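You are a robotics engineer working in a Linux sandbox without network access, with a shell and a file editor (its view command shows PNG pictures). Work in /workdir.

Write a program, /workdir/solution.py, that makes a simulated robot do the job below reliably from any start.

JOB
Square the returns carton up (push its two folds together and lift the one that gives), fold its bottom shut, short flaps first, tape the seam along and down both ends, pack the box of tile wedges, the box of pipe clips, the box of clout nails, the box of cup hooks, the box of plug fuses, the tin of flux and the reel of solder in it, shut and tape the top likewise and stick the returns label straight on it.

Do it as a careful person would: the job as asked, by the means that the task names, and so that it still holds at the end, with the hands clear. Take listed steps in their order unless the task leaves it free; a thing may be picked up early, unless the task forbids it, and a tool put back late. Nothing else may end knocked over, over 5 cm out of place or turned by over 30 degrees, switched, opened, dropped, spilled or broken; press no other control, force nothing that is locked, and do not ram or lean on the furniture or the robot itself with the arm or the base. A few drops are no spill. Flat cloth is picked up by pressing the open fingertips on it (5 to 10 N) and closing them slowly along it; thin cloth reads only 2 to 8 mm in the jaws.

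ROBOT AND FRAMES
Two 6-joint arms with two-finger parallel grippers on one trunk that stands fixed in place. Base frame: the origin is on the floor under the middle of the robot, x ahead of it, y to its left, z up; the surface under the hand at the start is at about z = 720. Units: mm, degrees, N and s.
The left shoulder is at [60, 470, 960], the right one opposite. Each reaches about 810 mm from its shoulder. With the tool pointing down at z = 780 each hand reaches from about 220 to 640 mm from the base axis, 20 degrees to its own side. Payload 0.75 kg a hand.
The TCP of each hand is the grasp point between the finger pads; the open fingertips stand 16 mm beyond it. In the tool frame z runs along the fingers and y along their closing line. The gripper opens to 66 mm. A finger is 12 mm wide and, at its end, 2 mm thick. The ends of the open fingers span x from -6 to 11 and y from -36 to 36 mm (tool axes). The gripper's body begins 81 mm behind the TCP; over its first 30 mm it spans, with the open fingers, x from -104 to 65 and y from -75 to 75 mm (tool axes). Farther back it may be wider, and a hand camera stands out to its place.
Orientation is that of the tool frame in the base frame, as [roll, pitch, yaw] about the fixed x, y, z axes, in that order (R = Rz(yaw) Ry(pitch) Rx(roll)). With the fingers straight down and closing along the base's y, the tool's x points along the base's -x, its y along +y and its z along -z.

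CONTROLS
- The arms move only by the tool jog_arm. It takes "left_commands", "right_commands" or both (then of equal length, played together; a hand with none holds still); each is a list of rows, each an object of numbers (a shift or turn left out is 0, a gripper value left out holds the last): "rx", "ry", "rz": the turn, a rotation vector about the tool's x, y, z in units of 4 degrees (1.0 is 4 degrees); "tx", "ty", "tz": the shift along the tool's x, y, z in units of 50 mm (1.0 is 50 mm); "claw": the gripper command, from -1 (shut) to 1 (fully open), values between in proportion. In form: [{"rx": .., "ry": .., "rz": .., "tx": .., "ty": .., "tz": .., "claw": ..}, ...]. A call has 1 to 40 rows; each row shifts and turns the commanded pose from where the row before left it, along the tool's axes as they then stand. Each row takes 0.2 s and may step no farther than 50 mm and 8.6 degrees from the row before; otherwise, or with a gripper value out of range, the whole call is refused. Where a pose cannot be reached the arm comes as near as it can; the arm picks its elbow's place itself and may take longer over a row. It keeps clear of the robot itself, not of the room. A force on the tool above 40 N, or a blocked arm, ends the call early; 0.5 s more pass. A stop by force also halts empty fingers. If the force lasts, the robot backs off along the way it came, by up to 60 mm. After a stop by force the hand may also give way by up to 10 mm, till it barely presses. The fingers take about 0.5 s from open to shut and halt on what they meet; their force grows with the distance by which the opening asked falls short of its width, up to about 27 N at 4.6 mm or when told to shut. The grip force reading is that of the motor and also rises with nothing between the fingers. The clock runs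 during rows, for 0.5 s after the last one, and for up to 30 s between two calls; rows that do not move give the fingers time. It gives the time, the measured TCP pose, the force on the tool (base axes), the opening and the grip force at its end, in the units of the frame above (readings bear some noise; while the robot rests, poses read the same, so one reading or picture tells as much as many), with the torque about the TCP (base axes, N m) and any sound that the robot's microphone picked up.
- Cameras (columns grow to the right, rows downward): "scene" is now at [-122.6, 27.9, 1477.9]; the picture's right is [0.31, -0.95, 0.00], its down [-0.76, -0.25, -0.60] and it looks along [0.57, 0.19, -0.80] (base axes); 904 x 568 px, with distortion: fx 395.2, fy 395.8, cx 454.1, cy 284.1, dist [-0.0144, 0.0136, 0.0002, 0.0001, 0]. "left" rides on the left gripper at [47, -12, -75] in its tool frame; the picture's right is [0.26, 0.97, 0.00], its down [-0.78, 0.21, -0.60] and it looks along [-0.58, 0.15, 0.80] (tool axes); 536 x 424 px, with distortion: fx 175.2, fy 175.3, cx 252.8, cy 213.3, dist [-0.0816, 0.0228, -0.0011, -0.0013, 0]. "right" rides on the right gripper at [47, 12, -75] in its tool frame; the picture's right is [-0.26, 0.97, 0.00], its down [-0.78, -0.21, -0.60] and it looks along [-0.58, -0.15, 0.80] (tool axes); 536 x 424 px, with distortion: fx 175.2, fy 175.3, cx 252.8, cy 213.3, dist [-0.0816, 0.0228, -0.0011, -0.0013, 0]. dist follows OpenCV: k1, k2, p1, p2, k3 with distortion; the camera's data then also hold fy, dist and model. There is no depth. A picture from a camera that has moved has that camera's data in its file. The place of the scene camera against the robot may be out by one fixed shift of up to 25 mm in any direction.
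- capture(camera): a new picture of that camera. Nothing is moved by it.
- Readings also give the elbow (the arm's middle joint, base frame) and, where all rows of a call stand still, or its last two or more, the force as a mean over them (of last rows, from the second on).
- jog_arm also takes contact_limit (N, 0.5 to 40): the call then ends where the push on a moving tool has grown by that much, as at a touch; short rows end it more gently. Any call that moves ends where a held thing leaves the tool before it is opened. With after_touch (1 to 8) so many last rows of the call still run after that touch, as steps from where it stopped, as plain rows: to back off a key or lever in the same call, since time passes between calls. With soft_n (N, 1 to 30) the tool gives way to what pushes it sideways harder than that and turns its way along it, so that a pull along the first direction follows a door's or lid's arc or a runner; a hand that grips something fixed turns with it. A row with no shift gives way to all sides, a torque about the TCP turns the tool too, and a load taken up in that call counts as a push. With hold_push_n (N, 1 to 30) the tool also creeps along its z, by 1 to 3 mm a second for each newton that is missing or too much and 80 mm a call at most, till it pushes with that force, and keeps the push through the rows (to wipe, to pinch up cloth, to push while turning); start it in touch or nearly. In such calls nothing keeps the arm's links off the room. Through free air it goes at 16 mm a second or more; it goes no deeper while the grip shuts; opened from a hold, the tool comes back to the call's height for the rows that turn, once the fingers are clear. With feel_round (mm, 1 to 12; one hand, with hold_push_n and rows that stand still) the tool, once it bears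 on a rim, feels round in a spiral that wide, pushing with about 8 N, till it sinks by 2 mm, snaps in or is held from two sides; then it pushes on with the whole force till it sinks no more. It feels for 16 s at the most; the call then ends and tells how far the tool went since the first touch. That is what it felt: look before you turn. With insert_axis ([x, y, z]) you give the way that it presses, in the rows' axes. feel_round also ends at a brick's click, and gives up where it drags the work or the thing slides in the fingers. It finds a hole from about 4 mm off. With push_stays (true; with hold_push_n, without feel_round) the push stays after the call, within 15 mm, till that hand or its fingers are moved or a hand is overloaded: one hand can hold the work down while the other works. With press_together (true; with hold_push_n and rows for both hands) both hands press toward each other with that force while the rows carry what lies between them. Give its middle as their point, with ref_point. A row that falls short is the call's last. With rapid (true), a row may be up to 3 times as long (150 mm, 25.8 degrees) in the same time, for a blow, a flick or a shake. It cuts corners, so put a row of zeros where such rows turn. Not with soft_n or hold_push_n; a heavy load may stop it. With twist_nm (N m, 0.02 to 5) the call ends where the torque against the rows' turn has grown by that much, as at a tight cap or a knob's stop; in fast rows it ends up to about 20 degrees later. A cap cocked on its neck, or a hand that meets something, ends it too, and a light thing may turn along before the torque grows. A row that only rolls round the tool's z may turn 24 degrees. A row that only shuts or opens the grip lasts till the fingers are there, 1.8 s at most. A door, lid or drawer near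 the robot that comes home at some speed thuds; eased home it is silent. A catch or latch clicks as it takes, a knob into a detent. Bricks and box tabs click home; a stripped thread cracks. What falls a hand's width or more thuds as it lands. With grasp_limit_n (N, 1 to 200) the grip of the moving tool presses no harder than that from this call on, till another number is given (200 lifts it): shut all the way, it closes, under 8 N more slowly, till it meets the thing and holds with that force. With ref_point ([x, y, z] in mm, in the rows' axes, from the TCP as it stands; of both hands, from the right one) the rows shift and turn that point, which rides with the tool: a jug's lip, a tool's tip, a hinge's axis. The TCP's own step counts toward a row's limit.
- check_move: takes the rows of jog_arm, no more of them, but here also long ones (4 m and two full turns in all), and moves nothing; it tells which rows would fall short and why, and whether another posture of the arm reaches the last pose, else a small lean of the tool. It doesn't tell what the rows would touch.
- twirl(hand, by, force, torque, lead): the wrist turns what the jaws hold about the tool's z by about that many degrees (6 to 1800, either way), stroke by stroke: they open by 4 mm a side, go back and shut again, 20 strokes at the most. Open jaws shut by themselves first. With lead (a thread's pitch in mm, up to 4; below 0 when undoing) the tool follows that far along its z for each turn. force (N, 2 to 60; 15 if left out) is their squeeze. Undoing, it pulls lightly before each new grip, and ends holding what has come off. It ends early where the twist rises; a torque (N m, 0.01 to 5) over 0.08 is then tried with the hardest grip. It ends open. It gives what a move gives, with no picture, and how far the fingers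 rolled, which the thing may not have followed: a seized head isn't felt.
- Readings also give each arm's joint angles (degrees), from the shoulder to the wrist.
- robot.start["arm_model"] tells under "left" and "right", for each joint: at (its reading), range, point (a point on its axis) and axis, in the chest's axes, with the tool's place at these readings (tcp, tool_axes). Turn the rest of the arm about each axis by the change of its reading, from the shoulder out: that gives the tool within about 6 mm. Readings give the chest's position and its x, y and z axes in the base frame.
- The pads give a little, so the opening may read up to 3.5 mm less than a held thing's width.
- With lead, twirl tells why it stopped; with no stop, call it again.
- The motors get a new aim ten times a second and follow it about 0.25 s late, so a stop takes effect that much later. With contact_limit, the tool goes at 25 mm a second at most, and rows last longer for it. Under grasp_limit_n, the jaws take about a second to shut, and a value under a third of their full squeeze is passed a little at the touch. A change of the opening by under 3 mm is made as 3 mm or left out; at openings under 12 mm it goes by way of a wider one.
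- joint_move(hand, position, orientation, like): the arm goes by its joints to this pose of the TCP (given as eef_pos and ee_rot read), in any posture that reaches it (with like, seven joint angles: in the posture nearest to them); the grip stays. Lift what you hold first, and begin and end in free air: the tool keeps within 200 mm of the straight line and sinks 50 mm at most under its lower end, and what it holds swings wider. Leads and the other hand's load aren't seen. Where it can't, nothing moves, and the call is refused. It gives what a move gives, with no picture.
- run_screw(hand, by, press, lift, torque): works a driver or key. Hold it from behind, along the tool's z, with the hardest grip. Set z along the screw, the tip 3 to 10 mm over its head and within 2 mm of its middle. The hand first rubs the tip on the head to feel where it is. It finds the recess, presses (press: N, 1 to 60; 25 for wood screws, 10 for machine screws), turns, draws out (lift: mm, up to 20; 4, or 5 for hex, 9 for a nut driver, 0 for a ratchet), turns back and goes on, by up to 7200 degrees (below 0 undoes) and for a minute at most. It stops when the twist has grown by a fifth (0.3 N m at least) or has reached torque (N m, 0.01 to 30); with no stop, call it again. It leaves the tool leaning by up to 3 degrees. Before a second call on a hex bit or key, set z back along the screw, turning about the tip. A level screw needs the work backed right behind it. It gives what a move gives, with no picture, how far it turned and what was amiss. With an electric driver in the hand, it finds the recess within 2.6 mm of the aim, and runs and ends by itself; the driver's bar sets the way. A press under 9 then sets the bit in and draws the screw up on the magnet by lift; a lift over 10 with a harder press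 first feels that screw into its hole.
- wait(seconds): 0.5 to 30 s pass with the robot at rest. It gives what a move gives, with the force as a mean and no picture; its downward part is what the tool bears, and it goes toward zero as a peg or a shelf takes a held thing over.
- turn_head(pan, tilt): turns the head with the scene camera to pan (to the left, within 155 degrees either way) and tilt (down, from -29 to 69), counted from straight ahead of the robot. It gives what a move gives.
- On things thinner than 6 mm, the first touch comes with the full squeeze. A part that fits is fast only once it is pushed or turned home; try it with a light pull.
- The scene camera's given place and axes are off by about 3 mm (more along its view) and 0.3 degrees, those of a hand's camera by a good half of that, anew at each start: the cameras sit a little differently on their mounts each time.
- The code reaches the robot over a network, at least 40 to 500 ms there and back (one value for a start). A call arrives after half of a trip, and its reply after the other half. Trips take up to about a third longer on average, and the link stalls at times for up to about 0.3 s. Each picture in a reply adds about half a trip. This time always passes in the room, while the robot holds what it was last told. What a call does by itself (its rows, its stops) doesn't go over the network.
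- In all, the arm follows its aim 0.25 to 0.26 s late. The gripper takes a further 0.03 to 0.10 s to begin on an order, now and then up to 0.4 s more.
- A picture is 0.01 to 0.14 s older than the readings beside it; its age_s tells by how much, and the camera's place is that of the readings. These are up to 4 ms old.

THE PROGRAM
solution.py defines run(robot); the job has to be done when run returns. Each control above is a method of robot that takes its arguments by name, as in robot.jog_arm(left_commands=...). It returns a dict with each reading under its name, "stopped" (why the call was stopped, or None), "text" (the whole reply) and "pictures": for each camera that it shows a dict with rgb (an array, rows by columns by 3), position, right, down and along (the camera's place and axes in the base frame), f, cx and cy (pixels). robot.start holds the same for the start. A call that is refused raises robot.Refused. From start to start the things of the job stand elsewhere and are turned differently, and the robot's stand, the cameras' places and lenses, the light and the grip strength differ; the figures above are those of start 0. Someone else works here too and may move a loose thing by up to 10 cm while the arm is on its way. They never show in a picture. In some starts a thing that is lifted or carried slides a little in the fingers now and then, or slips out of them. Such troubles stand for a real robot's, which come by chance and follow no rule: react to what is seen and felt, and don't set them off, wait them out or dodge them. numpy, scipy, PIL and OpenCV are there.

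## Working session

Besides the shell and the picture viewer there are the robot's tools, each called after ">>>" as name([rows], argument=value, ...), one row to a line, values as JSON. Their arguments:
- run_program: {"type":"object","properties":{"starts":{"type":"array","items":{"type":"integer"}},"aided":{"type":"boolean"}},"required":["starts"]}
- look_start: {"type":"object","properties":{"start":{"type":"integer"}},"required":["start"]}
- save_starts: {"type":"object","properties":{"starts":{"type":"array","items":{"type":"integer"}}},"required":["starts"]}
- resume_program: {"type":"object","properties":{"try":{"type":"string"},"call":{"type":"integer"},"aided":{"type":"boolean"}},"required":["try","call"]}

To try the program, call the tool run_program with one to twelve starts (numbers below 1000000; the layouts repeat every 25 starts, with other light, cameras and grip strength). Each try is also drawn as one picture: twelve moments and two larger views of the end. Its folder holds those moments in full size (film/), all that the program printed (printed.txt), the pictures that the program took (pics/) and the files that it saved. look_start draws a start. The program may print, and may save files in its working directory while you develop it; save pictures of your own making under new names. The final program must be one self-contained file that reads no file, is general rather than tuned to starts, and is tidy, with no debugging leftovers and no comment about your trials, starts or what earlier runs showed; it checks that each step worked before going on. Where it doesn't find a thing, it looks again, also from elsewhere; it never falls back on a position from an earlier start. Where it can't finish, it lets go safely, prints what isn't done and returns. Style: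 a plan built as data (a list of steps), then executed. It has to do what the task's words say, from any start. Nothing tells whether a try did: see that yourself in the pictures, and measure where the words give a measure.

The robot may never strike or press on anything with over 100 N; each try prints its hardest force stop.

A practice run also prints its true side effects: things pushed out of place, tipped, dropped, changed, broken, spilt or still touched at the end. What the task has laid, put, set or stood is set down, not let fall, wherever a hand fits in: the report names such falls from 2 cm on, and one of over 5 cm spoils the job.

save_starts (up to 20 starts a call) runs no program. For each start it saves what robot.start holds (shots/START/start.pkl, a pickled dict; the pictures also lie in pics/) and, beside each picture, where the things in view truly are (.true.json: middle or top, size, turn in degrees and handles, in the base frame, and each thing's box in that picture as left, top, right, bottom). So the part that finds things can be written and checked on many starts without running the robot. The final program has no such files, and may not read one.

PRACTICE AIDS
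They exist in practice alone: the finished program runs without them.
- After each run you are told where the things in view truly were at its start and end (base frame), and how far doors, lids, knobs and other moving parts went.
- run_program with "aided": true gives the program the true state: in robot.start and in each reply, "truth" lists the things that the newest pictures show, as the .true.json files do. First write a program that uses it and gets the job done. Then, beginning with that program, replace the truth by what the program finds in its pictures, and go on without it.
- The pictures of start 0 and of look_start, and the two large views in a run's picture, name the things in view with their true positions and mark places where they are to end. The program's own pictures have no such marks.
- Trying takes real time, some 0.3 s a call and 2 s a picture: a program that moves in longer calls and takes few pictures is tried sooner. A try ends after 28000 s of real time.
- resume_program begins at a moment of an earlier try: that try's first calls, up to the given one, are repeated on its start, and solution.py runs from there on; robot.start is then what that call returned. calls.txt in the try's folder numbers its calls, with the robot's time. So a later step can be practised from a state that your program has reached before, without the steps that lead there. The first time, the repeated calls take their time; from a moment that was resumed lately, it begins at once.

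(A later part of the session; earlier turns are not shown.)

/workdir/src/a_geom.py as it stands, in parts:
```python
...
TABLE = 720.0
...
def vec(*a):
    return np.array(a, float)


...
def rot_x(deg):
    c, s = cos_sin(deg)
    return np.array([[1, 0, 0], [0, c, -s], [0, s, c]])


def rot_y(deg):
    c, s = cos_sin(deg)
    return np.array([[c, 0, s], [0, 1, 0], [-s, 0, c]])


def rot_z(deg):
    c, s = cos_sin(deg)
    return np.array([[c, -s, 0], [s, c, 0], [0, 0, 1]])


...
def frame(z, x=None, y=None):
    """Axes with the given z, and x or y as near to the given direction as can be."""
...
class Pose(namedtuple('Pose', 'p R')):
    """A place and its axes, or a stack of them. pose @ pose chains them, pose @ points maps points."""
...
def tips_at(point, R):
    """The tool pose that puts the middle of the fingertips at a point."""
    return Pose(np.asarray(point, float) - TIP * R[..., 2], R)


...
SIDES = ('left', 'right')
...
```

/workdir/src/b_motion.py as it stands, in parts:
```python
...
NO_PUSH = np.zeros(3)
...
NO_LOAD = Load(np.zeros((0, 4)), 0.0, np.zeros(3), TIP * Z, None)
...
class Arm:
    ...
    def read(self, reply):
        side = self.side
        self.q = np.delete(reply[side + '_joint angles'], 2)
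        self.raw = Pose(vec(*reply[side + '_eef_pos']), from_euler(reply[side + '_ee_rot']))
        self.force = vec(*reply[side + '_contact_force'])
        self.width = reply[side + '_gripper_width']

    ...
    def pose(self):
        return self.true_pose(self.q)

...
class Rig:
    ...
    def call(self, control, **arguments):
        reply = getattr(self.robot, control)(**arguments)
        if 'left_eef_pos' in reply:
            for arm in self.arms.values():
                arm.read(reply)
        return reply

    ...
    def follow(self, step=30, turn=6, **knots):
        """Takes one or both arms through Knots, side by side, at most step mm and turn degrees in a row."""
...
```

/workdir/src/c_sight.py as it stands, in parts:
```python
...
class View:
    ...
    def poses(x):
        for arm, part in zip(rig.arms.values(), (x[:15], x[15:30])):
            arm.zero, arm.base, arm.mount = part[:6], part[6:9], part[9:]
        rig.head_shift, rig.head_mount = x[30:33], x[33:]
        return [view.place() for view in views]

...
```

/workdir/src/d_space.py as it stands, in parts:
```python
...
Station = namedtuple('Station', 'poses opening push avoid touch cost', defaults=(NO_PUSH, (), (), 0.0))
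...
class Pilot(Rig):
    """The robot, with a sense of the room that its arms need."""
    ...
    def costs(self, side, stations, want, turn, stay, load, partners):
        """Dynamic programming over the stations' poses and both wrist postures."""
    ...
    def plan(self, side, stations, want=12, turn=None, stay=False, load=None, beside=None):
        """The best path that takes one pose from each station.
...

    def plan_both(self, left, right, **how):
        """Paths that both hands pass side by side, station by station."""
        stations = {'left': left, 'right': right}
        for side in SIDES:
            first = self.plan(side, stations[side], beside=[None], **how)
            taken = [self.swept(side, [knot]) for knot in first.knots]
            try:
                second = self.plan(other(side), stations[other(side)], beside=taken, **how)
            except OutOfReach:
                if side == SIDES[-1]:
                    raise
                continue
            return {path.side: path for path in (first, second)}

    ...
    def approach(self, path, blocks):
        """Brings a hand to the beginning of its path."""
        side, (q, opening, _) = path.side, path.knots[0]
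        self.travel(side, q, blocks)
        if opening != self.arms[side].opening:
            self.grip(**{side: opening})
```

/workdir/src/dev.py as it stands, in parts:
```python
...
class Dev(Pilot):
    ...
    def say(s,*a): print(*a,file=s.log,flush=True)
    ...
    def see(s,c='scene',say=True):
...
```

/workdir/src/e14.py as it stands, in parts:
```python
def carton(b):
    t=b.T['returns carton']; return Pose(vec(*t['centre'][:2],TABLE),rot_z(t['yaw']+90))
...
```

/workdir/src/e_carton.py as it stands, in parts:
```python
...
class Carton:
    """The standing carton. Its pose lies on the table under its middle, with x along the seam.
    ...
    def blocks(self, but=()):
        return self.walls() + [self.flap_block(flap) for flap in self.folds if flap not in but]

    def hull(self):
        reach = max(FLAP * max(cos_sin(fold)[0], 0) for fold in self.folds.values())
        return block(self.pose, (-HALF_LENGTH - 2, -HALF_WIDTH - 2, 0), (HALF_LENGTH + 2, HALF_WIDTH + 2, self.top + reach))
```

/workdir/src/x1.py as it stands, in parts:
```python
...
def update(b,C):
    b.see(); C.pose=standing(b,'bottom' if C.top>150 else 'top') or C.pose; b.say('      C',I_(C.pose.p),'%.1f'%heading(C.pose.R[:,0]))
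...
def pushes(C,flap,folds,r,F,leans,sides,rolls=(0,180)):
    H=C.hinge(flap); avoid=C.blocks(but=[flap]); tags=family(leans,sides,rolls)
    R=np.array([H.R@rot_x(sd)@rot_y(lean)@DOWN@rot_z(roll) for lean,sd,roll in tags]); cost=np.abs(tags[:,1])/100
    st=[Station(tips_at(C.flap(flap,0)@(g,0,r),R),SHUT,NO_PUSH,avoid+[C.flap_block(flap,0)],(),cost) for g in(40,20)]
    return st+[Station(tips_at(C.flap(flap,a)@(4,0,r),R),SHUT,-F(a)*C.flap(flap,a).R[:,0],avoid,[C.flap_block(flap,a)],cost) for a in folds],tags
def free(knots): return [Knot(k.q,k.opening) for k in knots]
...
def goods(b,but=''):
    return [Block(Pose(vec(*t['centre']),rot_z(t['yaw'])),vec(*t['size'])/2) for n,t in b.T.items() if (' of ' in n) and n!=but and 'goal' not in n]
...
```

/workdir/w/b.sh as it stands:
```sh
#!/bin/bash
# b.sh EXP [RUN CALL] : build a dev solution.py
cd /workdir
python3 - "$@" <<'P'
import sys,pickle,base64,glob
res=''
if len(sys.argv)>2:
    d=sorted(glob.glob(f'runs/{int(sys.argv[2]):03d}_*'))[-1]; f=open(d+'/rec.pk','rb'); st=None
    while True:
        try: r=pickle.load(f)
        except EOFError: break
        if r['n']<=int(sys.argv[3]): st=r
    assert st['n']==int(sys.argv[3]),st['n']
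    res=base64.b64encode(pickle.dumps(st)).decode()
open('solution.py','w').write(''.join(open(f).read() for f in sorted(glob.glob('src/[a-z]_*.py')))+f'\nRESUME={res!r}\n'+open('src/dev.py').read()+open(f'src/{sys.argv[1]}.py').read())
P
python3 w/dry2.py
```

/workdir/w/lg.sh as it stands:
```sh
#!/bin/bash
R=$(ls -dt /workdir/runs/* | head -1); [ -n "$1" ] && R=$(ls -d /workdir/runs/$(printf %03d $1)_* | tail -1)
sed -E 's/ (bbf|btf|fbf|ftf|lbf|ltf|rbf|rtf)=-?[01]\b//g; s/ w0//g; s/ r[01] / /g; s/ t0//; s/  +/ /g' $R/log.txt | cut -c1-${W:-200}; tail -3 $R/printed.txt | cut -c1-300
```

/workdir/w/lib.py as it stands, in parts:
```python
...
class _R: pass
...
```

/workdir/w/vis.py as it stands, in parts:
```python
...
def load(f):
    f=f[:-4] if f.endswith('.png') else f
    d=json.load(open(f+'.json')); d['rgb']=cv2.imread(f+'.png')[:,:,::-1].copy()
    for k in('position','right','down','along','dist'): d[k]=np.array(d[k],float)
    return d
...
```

View /workdir/w/m.jpg

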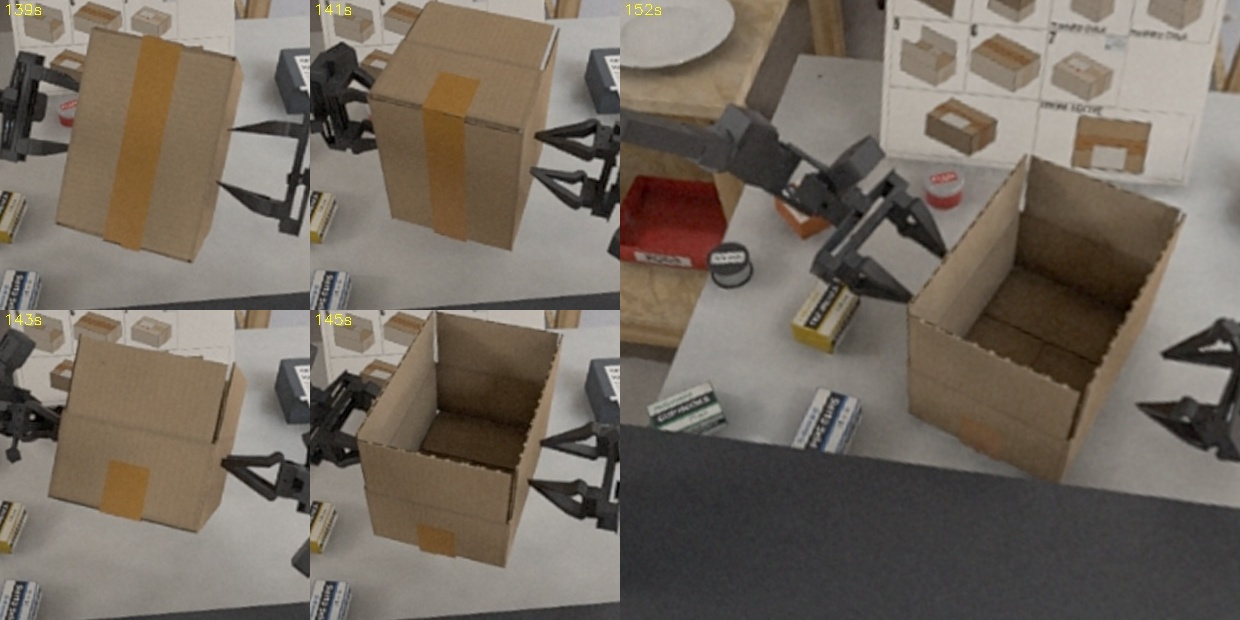

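```bash
cd /workdir; cat w/lay.py; cat src/c_sight.py; cat src/e12.py src/e13.py
```

```text
exec(open('/workdir/w/lib.py').read())
import json
def truth(s):
    T={}
    for c in('left','right','scene'):
        for t in json.load(open(f'/workdir/shots/{s}/pics/000_{c}.true.json'))['things']: T[t['name']]=t
    return T
if __name__=='__main__':
  ims=[]; k=0.25
  for s in range(25):
    T=truth(s); im=np.full((int(700*k),int(1100*k),3),255,np.uint8)
    px=lambda P:np.round(np.column_stack([(500-P[:,1])*k,(800-P[:,0])*k])).astype(np.int32)
    def rect(c,yaw,x0,x1,y0,y1,col): cv2.fillPoly(im,[px(Pose(vec(*c),rot_z(yaw))@[(x0,y0,0),(x1,y0,0),(x1,y1,0),(x0,y1,0)])],col)
    for x in(175,400,600): cv2.polylines(im,[px(np.array([[x,550],[x,-700]]))],0,(220,220,220))
    for y in(200,0,-200,-400): cv2.polylines(im,[px(np.array([[100,y],[800,y]]))],0,(220,220,220) if y else (150,150,150))
    for n,t in T.items():
        if n=='returns carton': rect(t['centre'],t['yaw'],-120,290,-135,135,(90,150,200))
    for n,t in T.items():
        if n.split()[0] in('box','tin','reel'): a,b=t['size'][:2]; rect(t['centre'],t['yaw'],-a/2,a/2,-b/2,b/2,(200,60,0))
        if n=='returns label': rect(t['centre'],t['yaw'],-60,60,-57,80,(60,60,60))
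        if 'gun' in n: rect(t['handles'][0],t['yaw'],-60,240,-15,15,(0,0,220)); rect(t['handles'][0],t['yaw'],80,200,-40,79,(0,0,220))
    for y in(470,-470): cv2.circle(im,tuple(px(np.array([[60,y]]))[0]),int(590*k),(0,160,0))
    cv2.putText(im,str(s),(2,14),0,0.5,(0,0,0),1); cv2.rectangle(im,(0,0),(im.shape[1]-1,im.shape[0]-1),0); ims.append(im)
  cv2.imwrite('/workdir/w/m.png',np.vstack([np.hstack(ims[i:i+5]) for i in range(0,25,5)]))


# ---------------------------------------------------------------- pictures

class View:
    """A picture with its camera. The pose follows the rig's present calibration."""

    def __init__(self, rig, camera, picture):
        self.rig, self.camera, self.rgb = rig, camera, np.asarray(picture['rgb'])
        self.matrix = np.array([[picture['f'], 0, picture['cx']], [0, picture.get('fy', picture['f']), picture['cy']],
                                [0, 0, 1]])
        self.dist = np.array(picture.get('dist', np.zeros(5)), float)
        self.joints = {side: arm.q for side, arm in rig.arms.items()}
        self.given = Pose(vec(*picture['position']), frame(picture['along'], x=picture['right']))
        if camera in SIDES:
            self.given = rig.arms[camera].raw.inverse() @ self.given
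        self.place()

    def place(self):
        if self.camera in SIDES:
            arm = self.rig.arms[self.camera]
            self.pose = arm.true_pose(self.joints[self.camera]) @ self.given @ nudge(arm.mount)
        else:
            self.pose = (self.given @ nudge(self.rig.head_mount)).shifted(self.rig.head_shift)
        return self.pose

    def project(self, points):
        """Pixels of points; far outside the picture for those that the lens does not take in."""
        local = self.pose.local(points)
        depth = np.maximum(local[..., 2], 1e-3)
        x, y = local[..., 0] / depth, local[..., 1] / depth
        k1, k2, p1, p2, k3 = self.dist
        r = np.minimum(x * x + y * y, 30)
        g = 1 + r * (k1 + r * (k2 + r * k3))
        u = self.matrix[0, 0] * (x * g + 2 * p1 * x * y + p2 * (r + 2 * x * x)) + self.matrix[0, 2]
        v = self.matrix[1, 1] * (y * g + p1 * (r + 2 * y * y) + 2 * p2 * x * y) + self.matrix[1, 2]
        return np.where((r < 6)[..., None], np.stack([u, v], -1), -999.0)

    def rays(self, pixels):
        flat = np.asarray(pixels, float).reshape(-1, 1, 2)
        n = cv2.undistortPointsIter(flat, self.matrix, self.dist, None, None, (3, 30, 1e-6)).reshape(-1, 2)
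        d = np.column_stack([n, np.ones(len(n))]) @ self.pose.R.T
        return (d / np.linalg.norm(d, axis=1)[:, None]).reshape(np.shape(pixels)[:-1] + (3,))

    def on_level(self, pixels, z):
        d = self.rays(pixels)
        return self.pose.p + d * ((z - self.pose.p[2]) / d[..., 2])[..., None]


def nudge(six):
    return Pose(six[:3], from_rotvec(six[3:]))


def sample(image, pixels, how=cv2.INTER_LINEAR):
    """Values of an image at pixels of any layout; 0 outside it."""
    shape = pixels.shape[:-1]
    flat = pixels.reshape(-1, 2).astype(np.float32)
    count = len(flat)
    flat = np.pad(flat, ((0, -count % 1024), (0, 0))).reshape(-1, 1024, 2)
    values = cv2.remap(image, flat[..., 0], flat[..., 1], how)
    return values.reshape(-1, *image.shape[2:])[:count].reshape(shape + image.shape[2:])


def grid(origin, across, down):
    """Points of a plane as a picture: across and down are the offsets of its columns and rows."""
    return origin + across[None] + down[:, None]


# ---------------------------------------------------------------- self-calibration

def upright_features(view, usable):
    """SIFT features of the picture redrawn on level and upright planes: world directions and descriptors."""
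    grey = (255 * (cv2.cvtColor(view.rgb, cv2.COLOR_RGB2GRAY) / 255) ** 0.7).astype(np.uint8)
    span = np.linspace(-1.15, 1.15, 560)[:, None]
    planes = [grid(vec(0, 0, 745), np.arange(560, -720, -0.9)[:, None] * Y, np.arange(820, 150, -0.9)[:, None] * X),
              grid(vec(780, 0, 860), -span * 400 * Y, -span * 400 * Z)]
    planes += [grid(view.pose.p + 1000 * d, span * 1000 * np.cross(d, Z), -span * 1000 * Z) for d in (X, Y, -Y, -X)]
    sift, found = cv2.SIFT_create(contrastThreshold=0.012), {}
    for i, plane in enumerate(planes):
        pixels = view.project(plane)
        mask = cv2.erode(sample(usable, pixels, cv2.INTER_NEAREST), np.ones((7, 7), np.uint8))
        if mask.mean() < 0.03:
            continue
        x, y, w, h = cv2.boundingRect(mask)
        box = np.s_[y:y + h, x:x + w]
        image = sample(grey, pixels[box], cv2.INTER_CUBIC)
        keys = {k.pt: k for k in sift.detect(image, mask[box]) if 2.5 < k.size < 30}
        keys = sorted(keys.values(), key=lambda k: -k.response)[:700]
        if len(keys) < 5:
            continue
        for key in keys:
            key.angle = 0
        keys, marks = sift.compute(image, keys)
        at = np.array([k.pt for k in keys])
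        toward = plane[y, x] + at[:, :1] * (plane[0, 1] - plane[0, 0]) + at[:, 1:] * (plane[1, 0] - plane[0, 0])
        toward = view.pose.local(toward)
        found[i] = toward / np.linalg.norm(toward, axis=1)[:, None], np.sqrt(marks / marks.sum(1)[:, None])
    return found


def match_features(first, second):
    """Pairs of directions, each in its camera's axes, that show the same spot."""
    pairs = [np.zeros((0, 2, 3))]
    for plane in first.keys() & second.keys():
        (a, marks_a), (b, marks_b) = first[plane], second[plane]
        apart = np.sqrt(np.maximum(2 - 2 * marks_a @ marks_b.T, 0))
        best, nearest = apart.argmin(1), np.partition(apart, 1, axis=1)
        good = (nearest[:, 0] < np.minimum(0.8 * nearest[:, 1], 0.45)) & (apart.argmin(0)[best] == np.arange(len(a)))
        pairs.append(np.stack([a[good], b[best[good]]], 1))
    return np.concatenate(pairs)


def free_of_fingers(views):
    """Where a hand camera's pictures are not always dark."""
    light = np.percentile([v.rgb.max(2) for v in views], 85, axis=0)
    return 1 - cv2.dilate((light < 0.72 * np.percentile(light, 60)).astype(np.uint8), np.ones((9, 9), np.uint8))


def find_matches(views):
    usable = {side: free_of_fingers([v for v in views if v.camera == side]) for side in SIDES}
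    features = [upright_features(v, usable.get(v.camera, np.ones(v.rgb.shape[:2], np.uint8))) for v in views]
    pairs = [(i, j, match_features(features[i], features[j])) for i, j in itertools.combinations(range(len(views)), 2)
             if views[i].camera in SIDES or views[j].camera in SIDES]
    return [pair for pair in pairs if len(pair[2]) >= 8]


ARM_DOUBT = [1, 0.5, 0.5, 3, 3, 3] + [1.5] * 3 + [1.2] * 3 + [0.15] * 3
HEAD_DOUBT = [15] * 3 + [2.5] * 3 + [0.25] * 3


def calibrate(rig, views, matches):
    """Finds the joints' zero errors and the cameras' places that make all matched rays meet.

    Returns the number of matches that fit."""
    doubt = vec(*ARM_DOUBT, *ARM_DOUBT, *HEAD_DOUBT)
    first, second = (np.concatenate([[m[k]] * len(m[2]) for m in matches]) for k in (0, 1))
    pairs = np.concatenate([m[2] for m in matches])
    columns = np.hstack([first[:, None] * 6 + np.arange(6), second[:, None] * 6 + np.arange(6)]).ravel()

    def poses(x):
        for arm, part in zip(rig.arms.values(), (x[:15], x[15:30])):
            arm.zero, arm.base, arm.mount = part[:6], part[6:9], part[9:]
        rig.head_shift, rig.head_mount = x[30:33], x[33:]
        return [view.place() for view in views]

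    x = np.zeros(len(doubt))
    for scale in np.radians([4, 3, 2, 1.5, 1, 0.7, 0.5, 0.4, 0.3, 0.25, 0.2, 0.2, 0.15, 0.15, 0.15, 0.15]):
        now = poses(x)
        slopes = np.array([np.concatenate([[*(b.p - a.p), *np.radians(to_rotvec(b.R @ a.R.T))]
                                           for a, b in zip(now, poses(x + 0.05 * e))]) for e in np.eye(len(x))]).T / 0.05
        places, axes = np.array([p.p for p in now]), np.array([p.R for p in now])
        a, b = np.einsum('nij,nj->ni', axes[first], pairs[:, 0]), np.einsum('nij,nj->ni', axes[second], pairs[:, 1])
        line = places[second] - places[first]
        la, lb, ab = np.cross(line, a), np.cross(line, b), np.cross(a, b)
        size = np.sqrt((la ** 2).sum(1) + (lb ** 2).sum(1))[:, None]
        error = (ab * line).sum(1) / size[:, 0]
        by_line = (ab - (np.cross(a, la) + np.cross(b, lb)) * error[:, None] / size) / size
        rows = np.hstack([-by_line, -np.cross(a, lb) / size, by_line, np.cross(b, la) / size])
        rows = sparse.csr_matrix((rows.ravel(), columns, np.arange(0, rows.size + 1, 12)),
                                 shape=(len(error), 6 * len(views))) @ slopes
        weight = 0.3 / (scale * (1 + (error / scale) ** 2)) ** 2
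        x = x - np.linalg.solve(rows.T @ (rows * weight[:, None]) + np.diag(doubt ** -2),
                                rows.T @ (weight * error) + x / doubt ** 2)
    poses(x)
    return int((np.abs(error) < math.radians(0.3)).sum())
def carton(b):
    t=b.T['returns carton']; return Pose(vec(*t['centre'][:2],TABLE),rot_z(t['yaw']+90))
def stop(K,th,F=0,gap=0,up=0,pitch=0):
    c,s=cos_sin(th); d=np.interp(th,(30,65,92),(-3,6,28)); tilt=np.interp(th,(60,92),(26,45))
    p=vec(0,120-max(d,0)*c+2+4*s*(th>30)+gap,4+d*s+up) if th>30 else vec(0,122+gap,1+up)
    return Way(tips_at(K@p,K.R@rot_x(-tilt)@rot_y(-pitch)@DOWN),SHUT,K.R@vec(0,-F,-2*(th<30 and F>0)))
def vee(K,th,Fy=0,Fz=0,gap=0,up=0,pitch=0,tau=20):
    c,s=cos_sin(th); top=11+170*s; lap=min(66*cos_sin(tau)[1],top-1)
    y=-120-170*c-3.5*s+lap*min(c/s,cos_sin(tau+5)[1]/cos_sin(tau+5)[0])*min(1,th/9)**2
    R=K.R@rot_x(tau)@rot_y(-pitch)@DOWN
    return Way(tips_at(K@(0,y-gap,top-lap+up)+33*R[:,1],R),OPEN,K.R@vec(0,Fy,-Fz))
def experiment(b):
    b.jump('left',Pose(vec(330,350,950),DOWN)); b.jump('right',Pose(vec(330,-450,950),DOWN))
    b.call('turn_head',pan=-10,tilt=50); b.grip(left=SHUT); b.see()
    b.T.setdefault('returns carton',dict(centre=[390,-75,722],yaw=-90,seen=0))
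    K=carton(b); b.move(left=stop(K,2,0,10,60),right=vee(K,2,0,0,10,60))
    b.move(step=10,left=[stop(K,2,0,8,12),stop(K,2,0,8,1)],right=[vee(K,2,0,0,8,12),vee(K,2,0,0,8,1)])
    b.move(step=5,left=[stop(K,2),stop(K,2,22)],right=[vee(K,2),vee(K,2,22,1)])
    b.move(step=4,left=[stop(K,2,22)],right=[vee(K,4,22,0,0,5),vee(K,9,22,0,0,8)]); b.see()
    f=lambda t:max(4,3/cos_sin(t)[1]); g=lambda t:np.interp(t,(10,50,80,92,110),(1,2,3,8,8))
    for ths in((12,15,20,25,30,40,50),(60,70,80,86,92)):
        b.move(step=10,turn=3,left=[stop(K,t,f(t)*(t<85)) for t in ths],right=[vee(K,t,f(t),g(t),pitch=t/6) for t in ths]); b.see()
    b.move(step=15,left=[stop(K,92,0,25,30),stop(K,92,0,120,150)]); b.see()
    b.move(left=Pose(vec(330,350,950),DOWN))
    for hold in(10,0):
        b.move(step=10,right=[vee(K,t,2,7,pitch=15) for t in(92,100,110,120,127,133)]); b.see()
        if hold: b.call('wait',seconds=hold); b.see()
        b.move(step=10,right=[vee(K,t,1,4,pitch=15) for t in(127,120,110,100,90,80)]+[vee(K,t,0,0,5,5,pitch=15) for t in(70,60)]); b.see()
def carton(b):
    t=b.T['returns carton']; return Pose(vec(*t['centre'][:2],TABLE),rot_z(t['yaw']+90))
def stop(K,th,F=0,gap=0,up=0,pitch=0):
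    c,s=cos_sin(th); d=np.interp(th,(30,65,92),(-3,6,28)); tilt=np.interp(th,(60,92),(26,45))
    p=vec(0,120-max(d,0)*c+2+4*s*(th>30)+gap,4+d*s+up) if th>30 else vec(0,122+gap,1+up)
    return Way(tips_at(K@p,K.R@rot_x(-tilt)@rot_y(-pitch)@DOWN),SHUT,K.R@vec(0,-F,-2*(th<30 and F>0)))
def vee(K,th,Fy=0,Fz=0,gap=0,up=0,pitch=0,tau=20):
    c,s=cos_sin(th); top=11+170*s; lap=min(66*cos_sin(tau)[1],top-1)
    y=-120-170*c-3.5*s+lap*min(c/s,cos_sin(tau+5)[1]/cos_sin(tau+5)[0])*min(1,th/9)**2
    R=K.R@rot_x(tau)@rot_y(-pitch)@DOWN
    return Way(tips_at(K@(0,y-gap,top-lap+up)+33*R[:,1],R),OPEN,K.R@vec(0,Fy,-Fz))

def parts(b):
    for n,t in b.T.items():
        if t['seen']==b.n and 'flap' in n: b.say('     ',n[15:],I_(t['pivot']),t['axis'],t['now'])
def experiment(b):
    K=carton(b)
    b.move(step=10,right=[vee(K,t,1,4,pitch=15) for t in(127,120,110,100,90)]+[vee(K,90,0,0,0,5,pitch=15),vee(K,90,0,0,40,25,pitch=15),vee(K,90,0,0,80,60,pitch=15)]); b.see()
    b.call('wait',seconds=5); b.see()
    K=carton(b); th=180-b.T['returns carton back wall']['now']; y=-170*cos_sin(th)[0]
    def P(x,z,p,yaw=0,dy=0): return tips_at(K@(rot_z(yaw)@vec(x,y,z)+dy*Y),K.R@rot_z(yaw)@frame(rot_y(p)@X,x=-Y))
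    b.jump('right',P(-170,260,15)); b.move(right=P(-165,180,15)); b.see('right'); b.move(step=10,right=P(-107,172,15)); b.see('right'); b.grip(right=SHUT); b.see()
    h=lambda a:244*cos_sin(a)[1]+176*cos_sin(a)[0]
    b.move(step=15,right=[P(-107+194*a/90,h(a)+12,15+a*60/90,0,-a) for a in(10,20,30,45)]); b.see(); parts(b)
    b.move(step=15,right=[P(-107+194*a/90,315,15+a*60/90,-(a-45),-a) for a in(60,75,90)]); b.see(); parts(b)
    b.move(step=15,right=[P(87,315,75,a,-90) for a in(-60,-90)]); b.see(); parts(b)
```

```bash
cd /workdir; python3 w/lay.py
```

```text
(no output)
```

View /workdir/w/m.png

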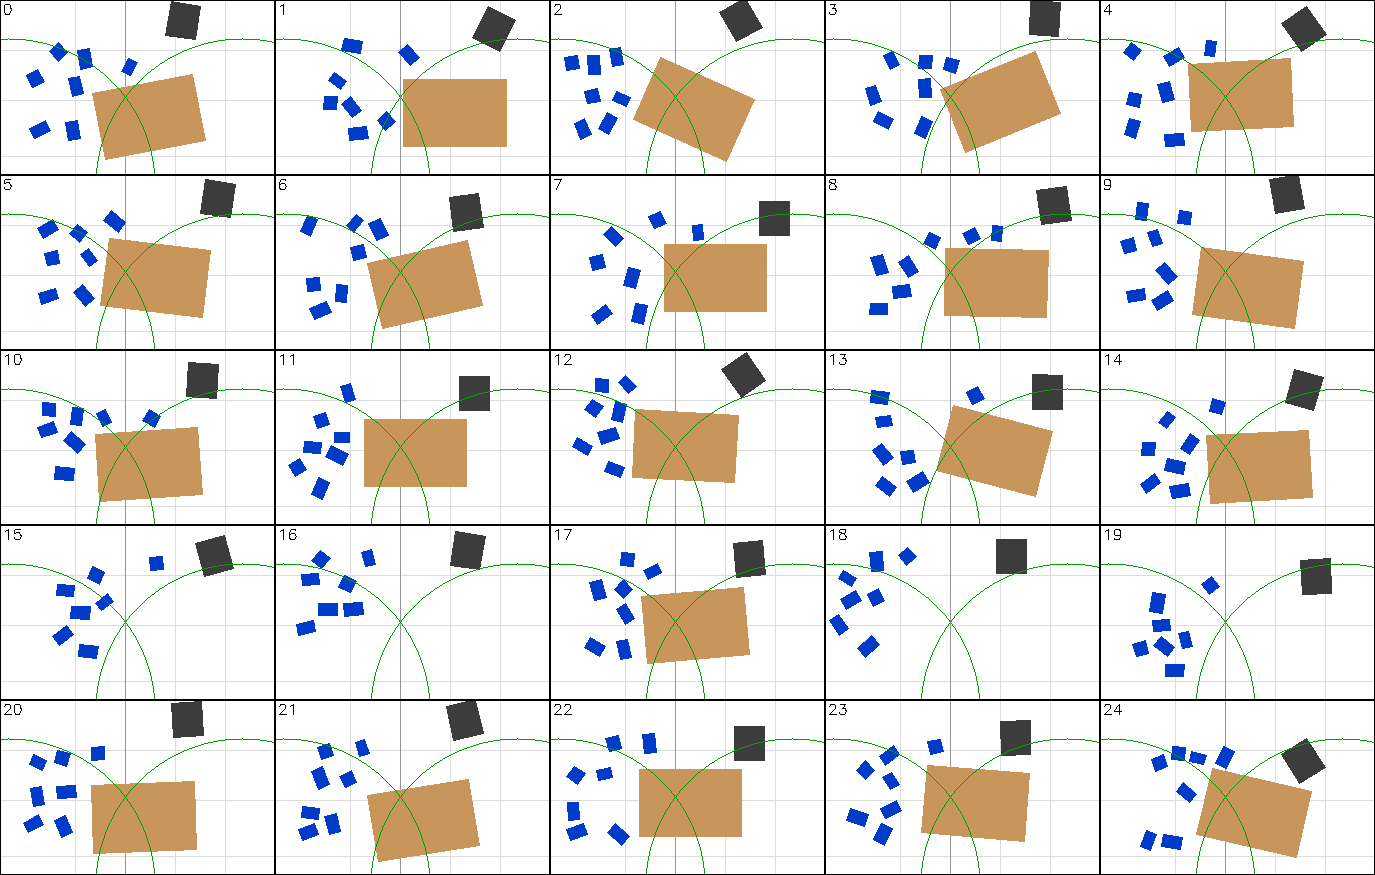

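```bash
cd /workdir
python3 - <<'E'
import re
s=open('/workdir/src/d_space.py').read()
s=s.replace('''    def plan_both(self''','''    def rate(self, side, stations, want=12, beside=None):
        """For each pick, the cost of the path that takes it at all stations; infinite where there is none."""
        rates = np.full(len(stations[0].poses.p), np.inf)
        try:
            total, trail = self.costs(side, stations, want, None, False, NO_LOAD, [beside] * len(stations))
        except OutOfReach:
            return rates
        np.minimum.at(rates, trail[-1][0], total / len(stations))
        return rates

    def plan_both(self''')
open('/workdir/src/d_space.py','w').write(s)
E
cat > w/slots.py <<'E'
exec(open('/workdir/w/lib.py').read())
import time
r=_R(); r.start=pickle.load(open('/workdir/shots/7/start.pkl','rb')); b=Pilot(r)
fam=lambda *r:np.array(list(itertools.product(*r)),float)
for site,seam in(((360,-55),160),((410,-25),160),((300,-85),160),((410,-25),145),((360,-80),150)):
  C=Carton(Pose(vec(*site,TABLE),rot_z(seam)),104); print(site,seam)
  for side in SIDES:
    o=[]
    for x,y,z,W in[(x,y,22,50) for x in(-88,-20,58) for y in(-40,40)]+[(0,0,52,40)]:
        tags=fam(range(-15,46,5),range(-25,26,5),(-6,0,6))
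        R=np.array([C.pose.R@rot_z(yaw)@rot_x(t)@rot_y(l)@frame(-Z,x=X) for l,t,yaw in tags])
        st=[Station(tips_at(C.pose@(x+dx,y,z+h),R),W+8,NO_PUSH,C.blocks(),(),np.abs(tags[:,1])/100+np.abs(tags[:,2])/30) for dx,h in(((x<-50)*20,60),((x<-50)*20,25),(0,0))]
        c=b.rate(side,st)
        if np.isfinite(c).any():
            p=b.plan(side,st,beside=[None]); ls=tags[c<c.min()+1,0]; o.append('%d,%d: l%d..%d t%d r%.0f c%.1f'%(x,y,ls.min(),ls.max(),tags[p.picks[0],1],p.room,p.cost))
        else: o.append('%d,%d: --'%(x,y))
    print('  ',side[0],' | '.join(o))
E
time python3 w/slots.py
```

```text
(360, -55) 160
   l -88,-40: -- | -88,40: l30..30 t25 r3 c4.3 | -20,-40: l25..25 t-20 r10 c2.5 | -20,40: l5..30 t20 r10 c1.6 | 58,-40: -- | 58,40: l-15..-5 t20 r10 c1.7 | 0,0: l5..25 t0 r10 c1.1
   r -88,-40: l30..35 t-20 r2 c3.5 | -88,40: l35..45 t25 r7 c1.9 | -20,-40: l5..25 t-20 r9 c1.4 | -20,40: l5..30 t20 r10 c1.3 | 58,-40: l-15..-5 t-20 r10 c1.4 | 58,40: l-15..-5 t20 r10 c1.1 | 0,0: l-5..25 t0 r10 c0.7
(410, -25) 160
   l -88,-40: -- | -88,40: l30..35 t20 r0 c3.6 | -20,-40: l20..25 t-20 r9 c2.2 | -20,40: l5..30 t20 r10 c1.6 | 58,-40: l-5..-5 t-20 r0 c6.2 | 58,40: l-15..-5 t20 r9 c1.8 | 0,0: l5..25 t0 r10 c1.0
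   r -88,-40: -- | -88,40: -- | -20,-40: l5..25 t-20 r9 c1.3 | -20,40: l15..30 t20 r10 c2.4 | 58,-40: l-15..-5 t-20 r10 c1.3 | 58,40: l-5..-5 t20 r6 c3.0 | 0,0: l-5..25 t0 r10 c0.8
(300, -85) 160
   l -88,-40: -- | -88,40: l30..30 t25 r1 c4.9 | -20,-40: l25..25 t-20 r3 c4.2 | -20,40: l5..30 t20 r10 c1.6 | 58,-40: -- | 58,40: l-15..-5 t20 r10 c1.7 | 0,0: l5..25 t0 r10 c1.2
   r -88,-40: l35..40 t-20 r5 c3.3 | -88,40: l35..45 t25 r7 c2.0 | -20,-40: l5..25 t-20 r9 c1.7 | -20,40: l5..30 t20 r9 c1.3 | 58,-40: l-15..-5 t-20 r10 c1.6 | 58,40: l-15..-5 t20 r10 c1.1 | 0,0: l-5..25 t0 r10 c0.8
(410, -25) 145
   l -88,-40: -- | -88,40: l35..35 t25 r3 c3.0 | -20,-40: l15..25 t-20 r10 c1.8 | -20,40: l10..30 t20 r10 c1.8 | 58,-40: l-5..-5 t-20 r6 c2.8 | 58,40: l-15..-5 t20 r9 c1.9 | 0,0: l5..25 t0 r10 c1.1
   r -88,-40: -- | -88,40: -- | -20,-40: l5..25 t-20 r9 c1.5 | -20,40: l15..25 t15 r1 c5.5 | 58,-40: l-15..-5 t-20 r10 c1.4 | 58,40: l-15..-15 t15 r0 c5.5 | 0,0: l-5..25 t0 r10 c0.9
(360, -80) 150
   l -88,-40: -- | -88,40: -- | -20,-40: l25..25 t-20 r3 c4.2 | -20,40: l10..25 t20 r10 c1.8 | 58,-40: -- | 58,40: l-10..-5 t20 r9 c2.4 | 0,0: l15..25 t0 r10 c1.2
   r -88,-40: l35..35 t-20 r3 c3.3 | -88,40: l35..45 t25 r7 c1.8 | -20,-40: l5..25 t-20 r9 c1.6 | -20,40: l5..30 t20 r10 c1.2 | 58,-40: l-15..-5 t-20 r10 c1.5 | 58,40: l-15..-5 t20 r10 c1.1 | 0,0: l-5..25 t0 r10 c0.7
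real	0m10.042s
user	0m17.492s
sys	0m0.659s
```

```bash
cd /workdir; cat > w/slots.py <<'E'
exec(open('/workdir/w/lib.py').read())
r=_R(); r.start=pickle.load(open('/workdir/shots/7/start.pkl','rb')); b=Pilot(r)
fam=lambda *r:np.array(list(itertools.product(*r)),float)
for site,seam,folds in(((360,-55),160,(0,0,0,0)),((360,-55),160,(0,0,-40,-40)),((360,-55),160,(-40,-40,-40,-40)),((345,-20),160,(0,0,0,0)),((345,-20),160,(0,0,-40,-40))):
  C=Carton(Pose(vec(*site,TABLE),rot_z(seam)),104); C.folds=dict(zip((0,180,90,-90),folds)); print(site,seam,folds)
  for side in SIDES[:1]:
    o=[]
    for x,y,z,W in[(x,y,22,50) for x in(-80,-20,58) for y in(-37,37)]+[(0,0,52,40)]:
        tags=fam(range(-20,46,5),range(-24,25,4),(-6,0,6) if x>-50 else range(-30,31,10),(0,180))
        R=np.array([C.pose.R@rot_z(yaw)@rot_x(t)@rot_y(l)@frame(-Z,x=X)@rot_z(ro) for l,t,yaw,ro in tags])
        st=[Station(tips_at(C.pose@(x+dx,y,z+h),R),W+8,NO_PUSH,C.blocks(),(),np.abs(tags[:,1])/100+np.abs(tags[:,2])/100) for dx,h in(((x<-50)*20,60),((x<-50)*20,25),(0,0))]
        c=b.rate(side,st)
        if np.isfinite(c).any():
            p=b.plan(side,st,beside=[None]); ls=tags[c<c.min()+1,0]; o.append('%d,%d: l%d..%d %s r%.0f c%.1f'%(x,y,ls.min(),ls.max(),tags[p.picks[0]].astype(int),p.room,p.cost))
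        else: o.append('%d,%d: --'%(x,y))
    print('  ',side[0],' | '.join(o))
E
time python3 w/slots.py
```

```text
(360, -55) 160 (0, 0, 0, 0)
   l -80,-37: -- | -80,37: l25..35 [ 35  16 -10   0] r1 c3.0 | -20,-37: l20..25 [ 20 -24  -6   0] r9 c2.5 | -20,37: l5..30 [25 20 -6  0] r10 c1.4 | 58,-37: l-5..-5 [ -5 -16   0   0] r3 c3.9 | 58,37: l-20..-5 [-10  20   0   0] r10 c1.4 | 0,0: l5..25 [15  0  0  0] r10 c1.1
(360, -55) 160 (0, 0, -40, -40)
   l -80,-37: l30..35 [ 35 -16   0   0] r1 c3.8 | -80,37: l30..45 [ 35  16 -10   0] r10 c1.7 | -20,-37: l15..30 [ 25 -16   6   0] r12 c1.8 | -20,37: l5..30 [20 20  0  0] r12 c1.2 | 58,-37: l-10..-5 [ -5 -12   0   0] r6 c2.5 | 58,37: l-20..-5 [-10  20   0   0] r12 c1.4 | 0,0: l0..25 [10  8  0  0] r19 c1.0
(360, -55) 160 (-40, -40, -40, -40)
   l -80,-37: l30..35 [ 35 -16   0   0] r1 c3.8 | -80,37: l20..45 [ 30  16 -10   0] r14 c1.7 | -20,-37: l15..40 [ 30 -16   6   0] r11 c1.7 | -20,37: l5..35 [20 20  0  0] r12 c1.2 | 58,-37: l-5..0 [ -5 -12   0   0] r6 c1.8 | 58,37: l-20..0 [-5 16  0  0] r11 c1.2 | 0,0: l-5..35 [10  8  0  0] r19 c1.0
(345, -20) 160 (0, 0, 0, 0)
   l -80,-37: l30..40 [ 35 -16  10   0] r9 c2.1 | -80,37: l25..40 [ 35  16 -10   0] r6 c2.0 | -20,-37: l5..30 [ 20 -20   6   0] r11 c1.5 | -20,37: l5..30 [10 20  0  0] r10 c1.3 | 58,-37: l-15..-5 [-10 -20   0   0] r10 c1.4 | 58,37: l-20..-5 [-10  20   0   0] r10 c1.3 | 0,0: l-5..25 [0 0 0 0] r10 c0.9
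(345, -20) 160 (0, 0, -40, -40)
   l -80,-37: l25..40 [ 35 -24   0   0] r10 c1.9 | -80,37: l20..45 [ 35  16 -10   0] r10 c1.6 | -20,-37: l5..30 [ 10 -16   0   0] r10 c1.3 | -20,37: l5..30 [20 20  0  0] r12 c1.1 | 58,-37: l-20..-5 [-10 -16   0   0] r10 c1.1 | 58,37: l-20..-5 [-10  16   0   0] r10 c1.2 | 0,0: l-5..25 [5 4 0 0] r26 c0.8
real	0m14.561s
user	0m24.518s
sys	0m0.359s
```

```bash
cd /workdir; cat >> src/x1.py <<'E'
def fold(b,C,flaps,A,r,F,leans,sides,hold=30):
    P=b.plan_both(*[pushes(C,f,A,r,F,leans,sides,(0,90,180,270))[0] for f in flaps],turn=15); b.say([(round(p.cost,1),round(p.room)) for p in P.values()])
    for s in SIDES: b.approach(P[s],[C.hull()]+goods(b))
    b.follow(6,**{s:P[s].knots[1:] for s in SIDES})
    for _ in range(hold//30): b.call('wait',seconds=30)
    update(b,C)
    b.follow(12,**{s:free(P[s].knots[::-1]) for s in SIDES}); update(b,C)
E
cat src/x1.py > src/e24.py; cat >> src/e24.py <<'E'
def experiment(b):
    b.seam=160
    C=Carton(Pose(vec(368,-63,TABLE),rot_z(157.6)),106)
    b.say([ (n,t['pivot']) for n,t in b.T.items() if 'top flap' in n and t['seen']==b.n])
    fold(b,C,(0,180),(0,15,30,45,60,75,90,103),50,lambda a:np.interp(a,(0,15,90,135),(1,8,7,5)),range(-20,41,10),range(-40,41,10))
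    C.folds.update({0:90,180:90})
    fold(b,C,(-90,90),(0,15,30,45,60,75,90),55,lambda a:np.interp(a,(0,15,90),(1,9,9)),range(-10,51,10),range(-50,51,10))
E
w/b.sh e24 39 152
```

```text
dry ok
```

>>> resume_program(try="runs/039_start7", call=152, aided=true)

```text
start 7: the program ran to its end; ended at 472 s after 13 calls; force stops 0; side effects: returns front top is still touched; returns back top is still touched; picture: runs/040_start7/film.png
truly, at the start (base frame, mm): returns carton middle [390.0, -75.0, 722.0], turned -90.0 degrees; box of tile wedges middle [391.0, 173.0, 738.0], turned -16.0 degrees; returns carton inside top [345.0, -75.0, 808.0], turned -90.0 degrees; box of pipe clips middle [247.0, 144.0, 737.0], turned -10.0 degrees; box of clout nails middle [556.0, 247.0, 736.0], turned 45.0 degrees; box of cup hooks middle [244.0, 295.0, 734.0], turned -54.0 degrees; box of plug fuses middle [572.0, -89.0, 731.0], turned -177.0 degrees; tin of flux middle [621.0, 72.0, 737.0], turned -66.0 degrees; reel of solder middle [452.0, 312.0, 734.0], turned -78.0 degrees; returns label middle [615.0, -395.0, 795.0], turned -90.0 degrees; returns carton front bottom flap middle [296.0, -75.0, 722.0], turned to 0.0 degrees (shut 90.0, open 0.0); returns carton left bottom flap middle [300.0, -40.0, 729.0], turned to 0.0 degrees (shut 90.0, open 0.0); returns carton left wall middle [390.0, -40.0, 729.0], turned to 2.0 degrees (shut 90.0, open 0.0); returns carton back bottom flap middle [296.0, -245.0, 732.0], turned to 0.0 degrees (shut 90.0, open 0.0); returns carton back wall middle [390.0, -245.0, 732.0], turned to 178.0 degrees (shut 90.0, open 0.0); returns carton left top flap middle [480.0, -40.0, 729.0], turned to 0.0 degrees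 (shut 90.0, open 0.0)
truly, at the end (base frame, mm): returns carton middle [425.0, 25.0, 772.0], turned -25.0 degrees; box of tile wedges middle [393.0, 177.0, 738.0], turned -15.0 degrees; box of pipe clips middle [247.0, 144.0, 737.0], turned -10.0 degrees; box of clout nails middle [556.0, 247.0, 736.0], turned 45.0 degrees; box of cup hooks middle [244.0, 295.0, 734.0], turned -54.0 degrees; box of plug fuses middle [572.0, -89.0, 731.0], turned -177.0 degrees; tin of flux middle [621.0, 72.0, 737.0], turned -66.0 degrees; reel of solder middle [452.0, 312.0, 734.0], turned -78.0 degrees; returns label middle [615.0, -395.0, 795.0], turned -90.0 degrees; returns carton back top flap middle [353.0, -128.0, 866.0], turned to 5.6 degrees (shut 90.0, open 0.0); returns carton front top flap middle [424.0, 22.0, 866.0], turned to 3.5 degrees (shut 90.0, open 0.0); returns carton back wall middle [351.0, -132.0, 772.0], turned to 90.1 degrees (shut 90.0, open 0.0); returns carton right top flap middle [462.0, -89.0, 836.0], turned to 66.8 degrees (shut 90.0, open 0.0); returns carton left top flap middle [314.0, -19.0, 837.0], turned to 66.2 degrees (shut 90.0, open 0.0); returns carton front bottom flap middle [407.0, -14.0, 722.0], turned to 90.1 degrees (shut 90.0, open 0.0); returns carton back bottom flap middle [369.0, -93.0, 722.0], turned to 90.0 degrees (shut 90.0, open 0.0)
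truly, parts that move: returns carton front bottom flap turns from 90 (shut) to 0 (open) degrees: 0 at the start, 0 to 90.3 on the way, 90.1 at the end; returns carton left bottom flap turns from 90 (shut) to 0 (open) degrees: 0 at the start, 0 to 90 on the way, 89.8 at the end; returns carton left wall turns from 90 (shut) to 0 (open) degrees: 2 at the start, 2 to 88.5 on the way, 88.4 at the end; returns carton back bottom flap turns from 90 (shut) to 0 (open) degrees: 0 at the start, 0 to 90 on the way, 90 at the end; returns carton back wall turns from 90 (shut) to 0 (open) degrees: 178 at the start, 90.1 to 178 on the way, 90.1 at the end; returns carton left top flap turns from 90 (shut) to 0 (open) degrees: 0 at the start, 0 to 110.5 on the way, 66.2 at the end; returns carton right bottom flap turns from 90 (shut) to 0 (open) degrees: 90 at the start, 89.8 to 90 on the way, 89.8 at the end; returns carton right wall turns from 90 (shut) to 0 (open) degrees: 88.4 at the start, 88.4 to 88.4 on the way, 88.4 at the end
```

```bash
cd /workdir; w/lg.sh | cut -c1-260 | tail -50
```

```text
[('returns carton back top flap', [337.0, -144.0, 823.0]), ('returns carton front top flap', [400.0, 18.0, 823.0])]
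[(np.float64(0.6), 8), (np.float64(1.0), 10)]
153 L 216,0,886 e 0,0,1 F 2,-5,0 w66
154 grip L 216,0,887 e 0,1,1 F 2,-5,-1
155 R 518,-126,888 e -1,2,2 F -6,-3,0 w66
156 grip R 519,-125,888 e 0,4,2 F 2,1,1
157 L 298,-31,824 e 2,3,-3 F 0,-1,5 R 436,-94,825 e -1,-3,-3 F 1,1,7
 [159s] C 405,13,772 y-24 t90 lbf=90 ltf=110 lw=88 rbf=90 rtf=111 rw=88
 C 372,-67,720 157.0
160 L 215,0,886 e -1,1,0 F -1,4,0 R 519,-128,886 e 0,1,0 F 8,5,0
 [161s] C 405,14,772 y-24 t90 ltf=66 lw=88 rbf=90 rtf=67 rw=88
 C 372,-67,720 157.0
[(np.float64(0.4), 14), (np.float64(0.5), 15)]
162 L 428,60,892 e 3,0,1 F -3,2,0
163 R 323,-188,896 e -1,-1,1 F 3,2,0
 TROUBLE stopped in row 18 (left hand): the arm was blocked; the commanded pose is now the measured one
164 L 440,33,863 e 0,0,0 F 0,2,-1 R 352,-137,872 e 0,0,0 F 2,2,0
 line 919, in fold
 b.follow(6,**{s:P[s].knots[1:] for s in SIDES})
 ~~~~~~~~^^^^^^^^^^^^^^^^^^^^^^^^^^^^^^^^^^^^^^^
 File "solution.py", line 313, in follow
 self.play(rows)
 ~~~~~~~~~^^^^^^
 File "solution.py", line 835, in play
 try: Rig.play(s,rows)
 ~~~~~~~~^^^^^^^^
 File "solution.py", line 330, in play
 raise Trouble(reply['stopped'] or short[0])
<run_path>.Trouble: stopped in row 18 (left hand): the arm was blocked; the commanded pose is now the measured one

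 [165s] C 425,25,772 y-25 t90 bbf=90 btf=6 bw=90 fbf=90 ftf=4 ltf=66 rtf=67
```

```bash
cd /workdir
cat src/x1.py > src/e25.py; cat >> src/e25.py <<'E'
def experiment(b):
    b.seam=160
    C=Carton(Pose(vec(368,-63,TABLE),rot_z(157.6)),105)
    P=b.plan_both(*[pushes(C,f,(0,15,30,45,60,75,90,105,120),50,lambda a:np.interp(a,(0,15,90,135),(1,8,7,5)),range(-20,41,10),range(-40,41,10),(0,90,180,270))[0] for f in (0,180)],turn=15)
    for s in SIDES: b.approach(P[s],[C.hull()]+goods(b))
    b.follow(6,**{s:P[s].knots[1:] for s in SIDES})
    for n in(5,25,30,60):
        for _ in range(max(1,n//30)): b.call('wait',seconds=min(n,30))
        b.see(); b.follow(12,**{s:free(P[s].knots[::-1][:6]) for s in SIDES}); b.see()
        if n==60: b.call('wait',seconds=15); b.see(); break
        b.follow(10,**{s:P[s].knots[-3:] for s in SIDES})
    b.follow(12,**{s:free(P[s].knots[::-1][6:]) for s in SIDES})
    update(b,C); C.folds.update({0:90,180:90})
    fold(b,C,(-90,90),(0,15,30,45,60,75,90),55,lambda a:np.interp(a,(0,15,90),(1,9,9)),range(-10,51,10),range(-50,51,10),hold=0)
E
w/b.sh e25 39 152
```

```text
dry ok
```

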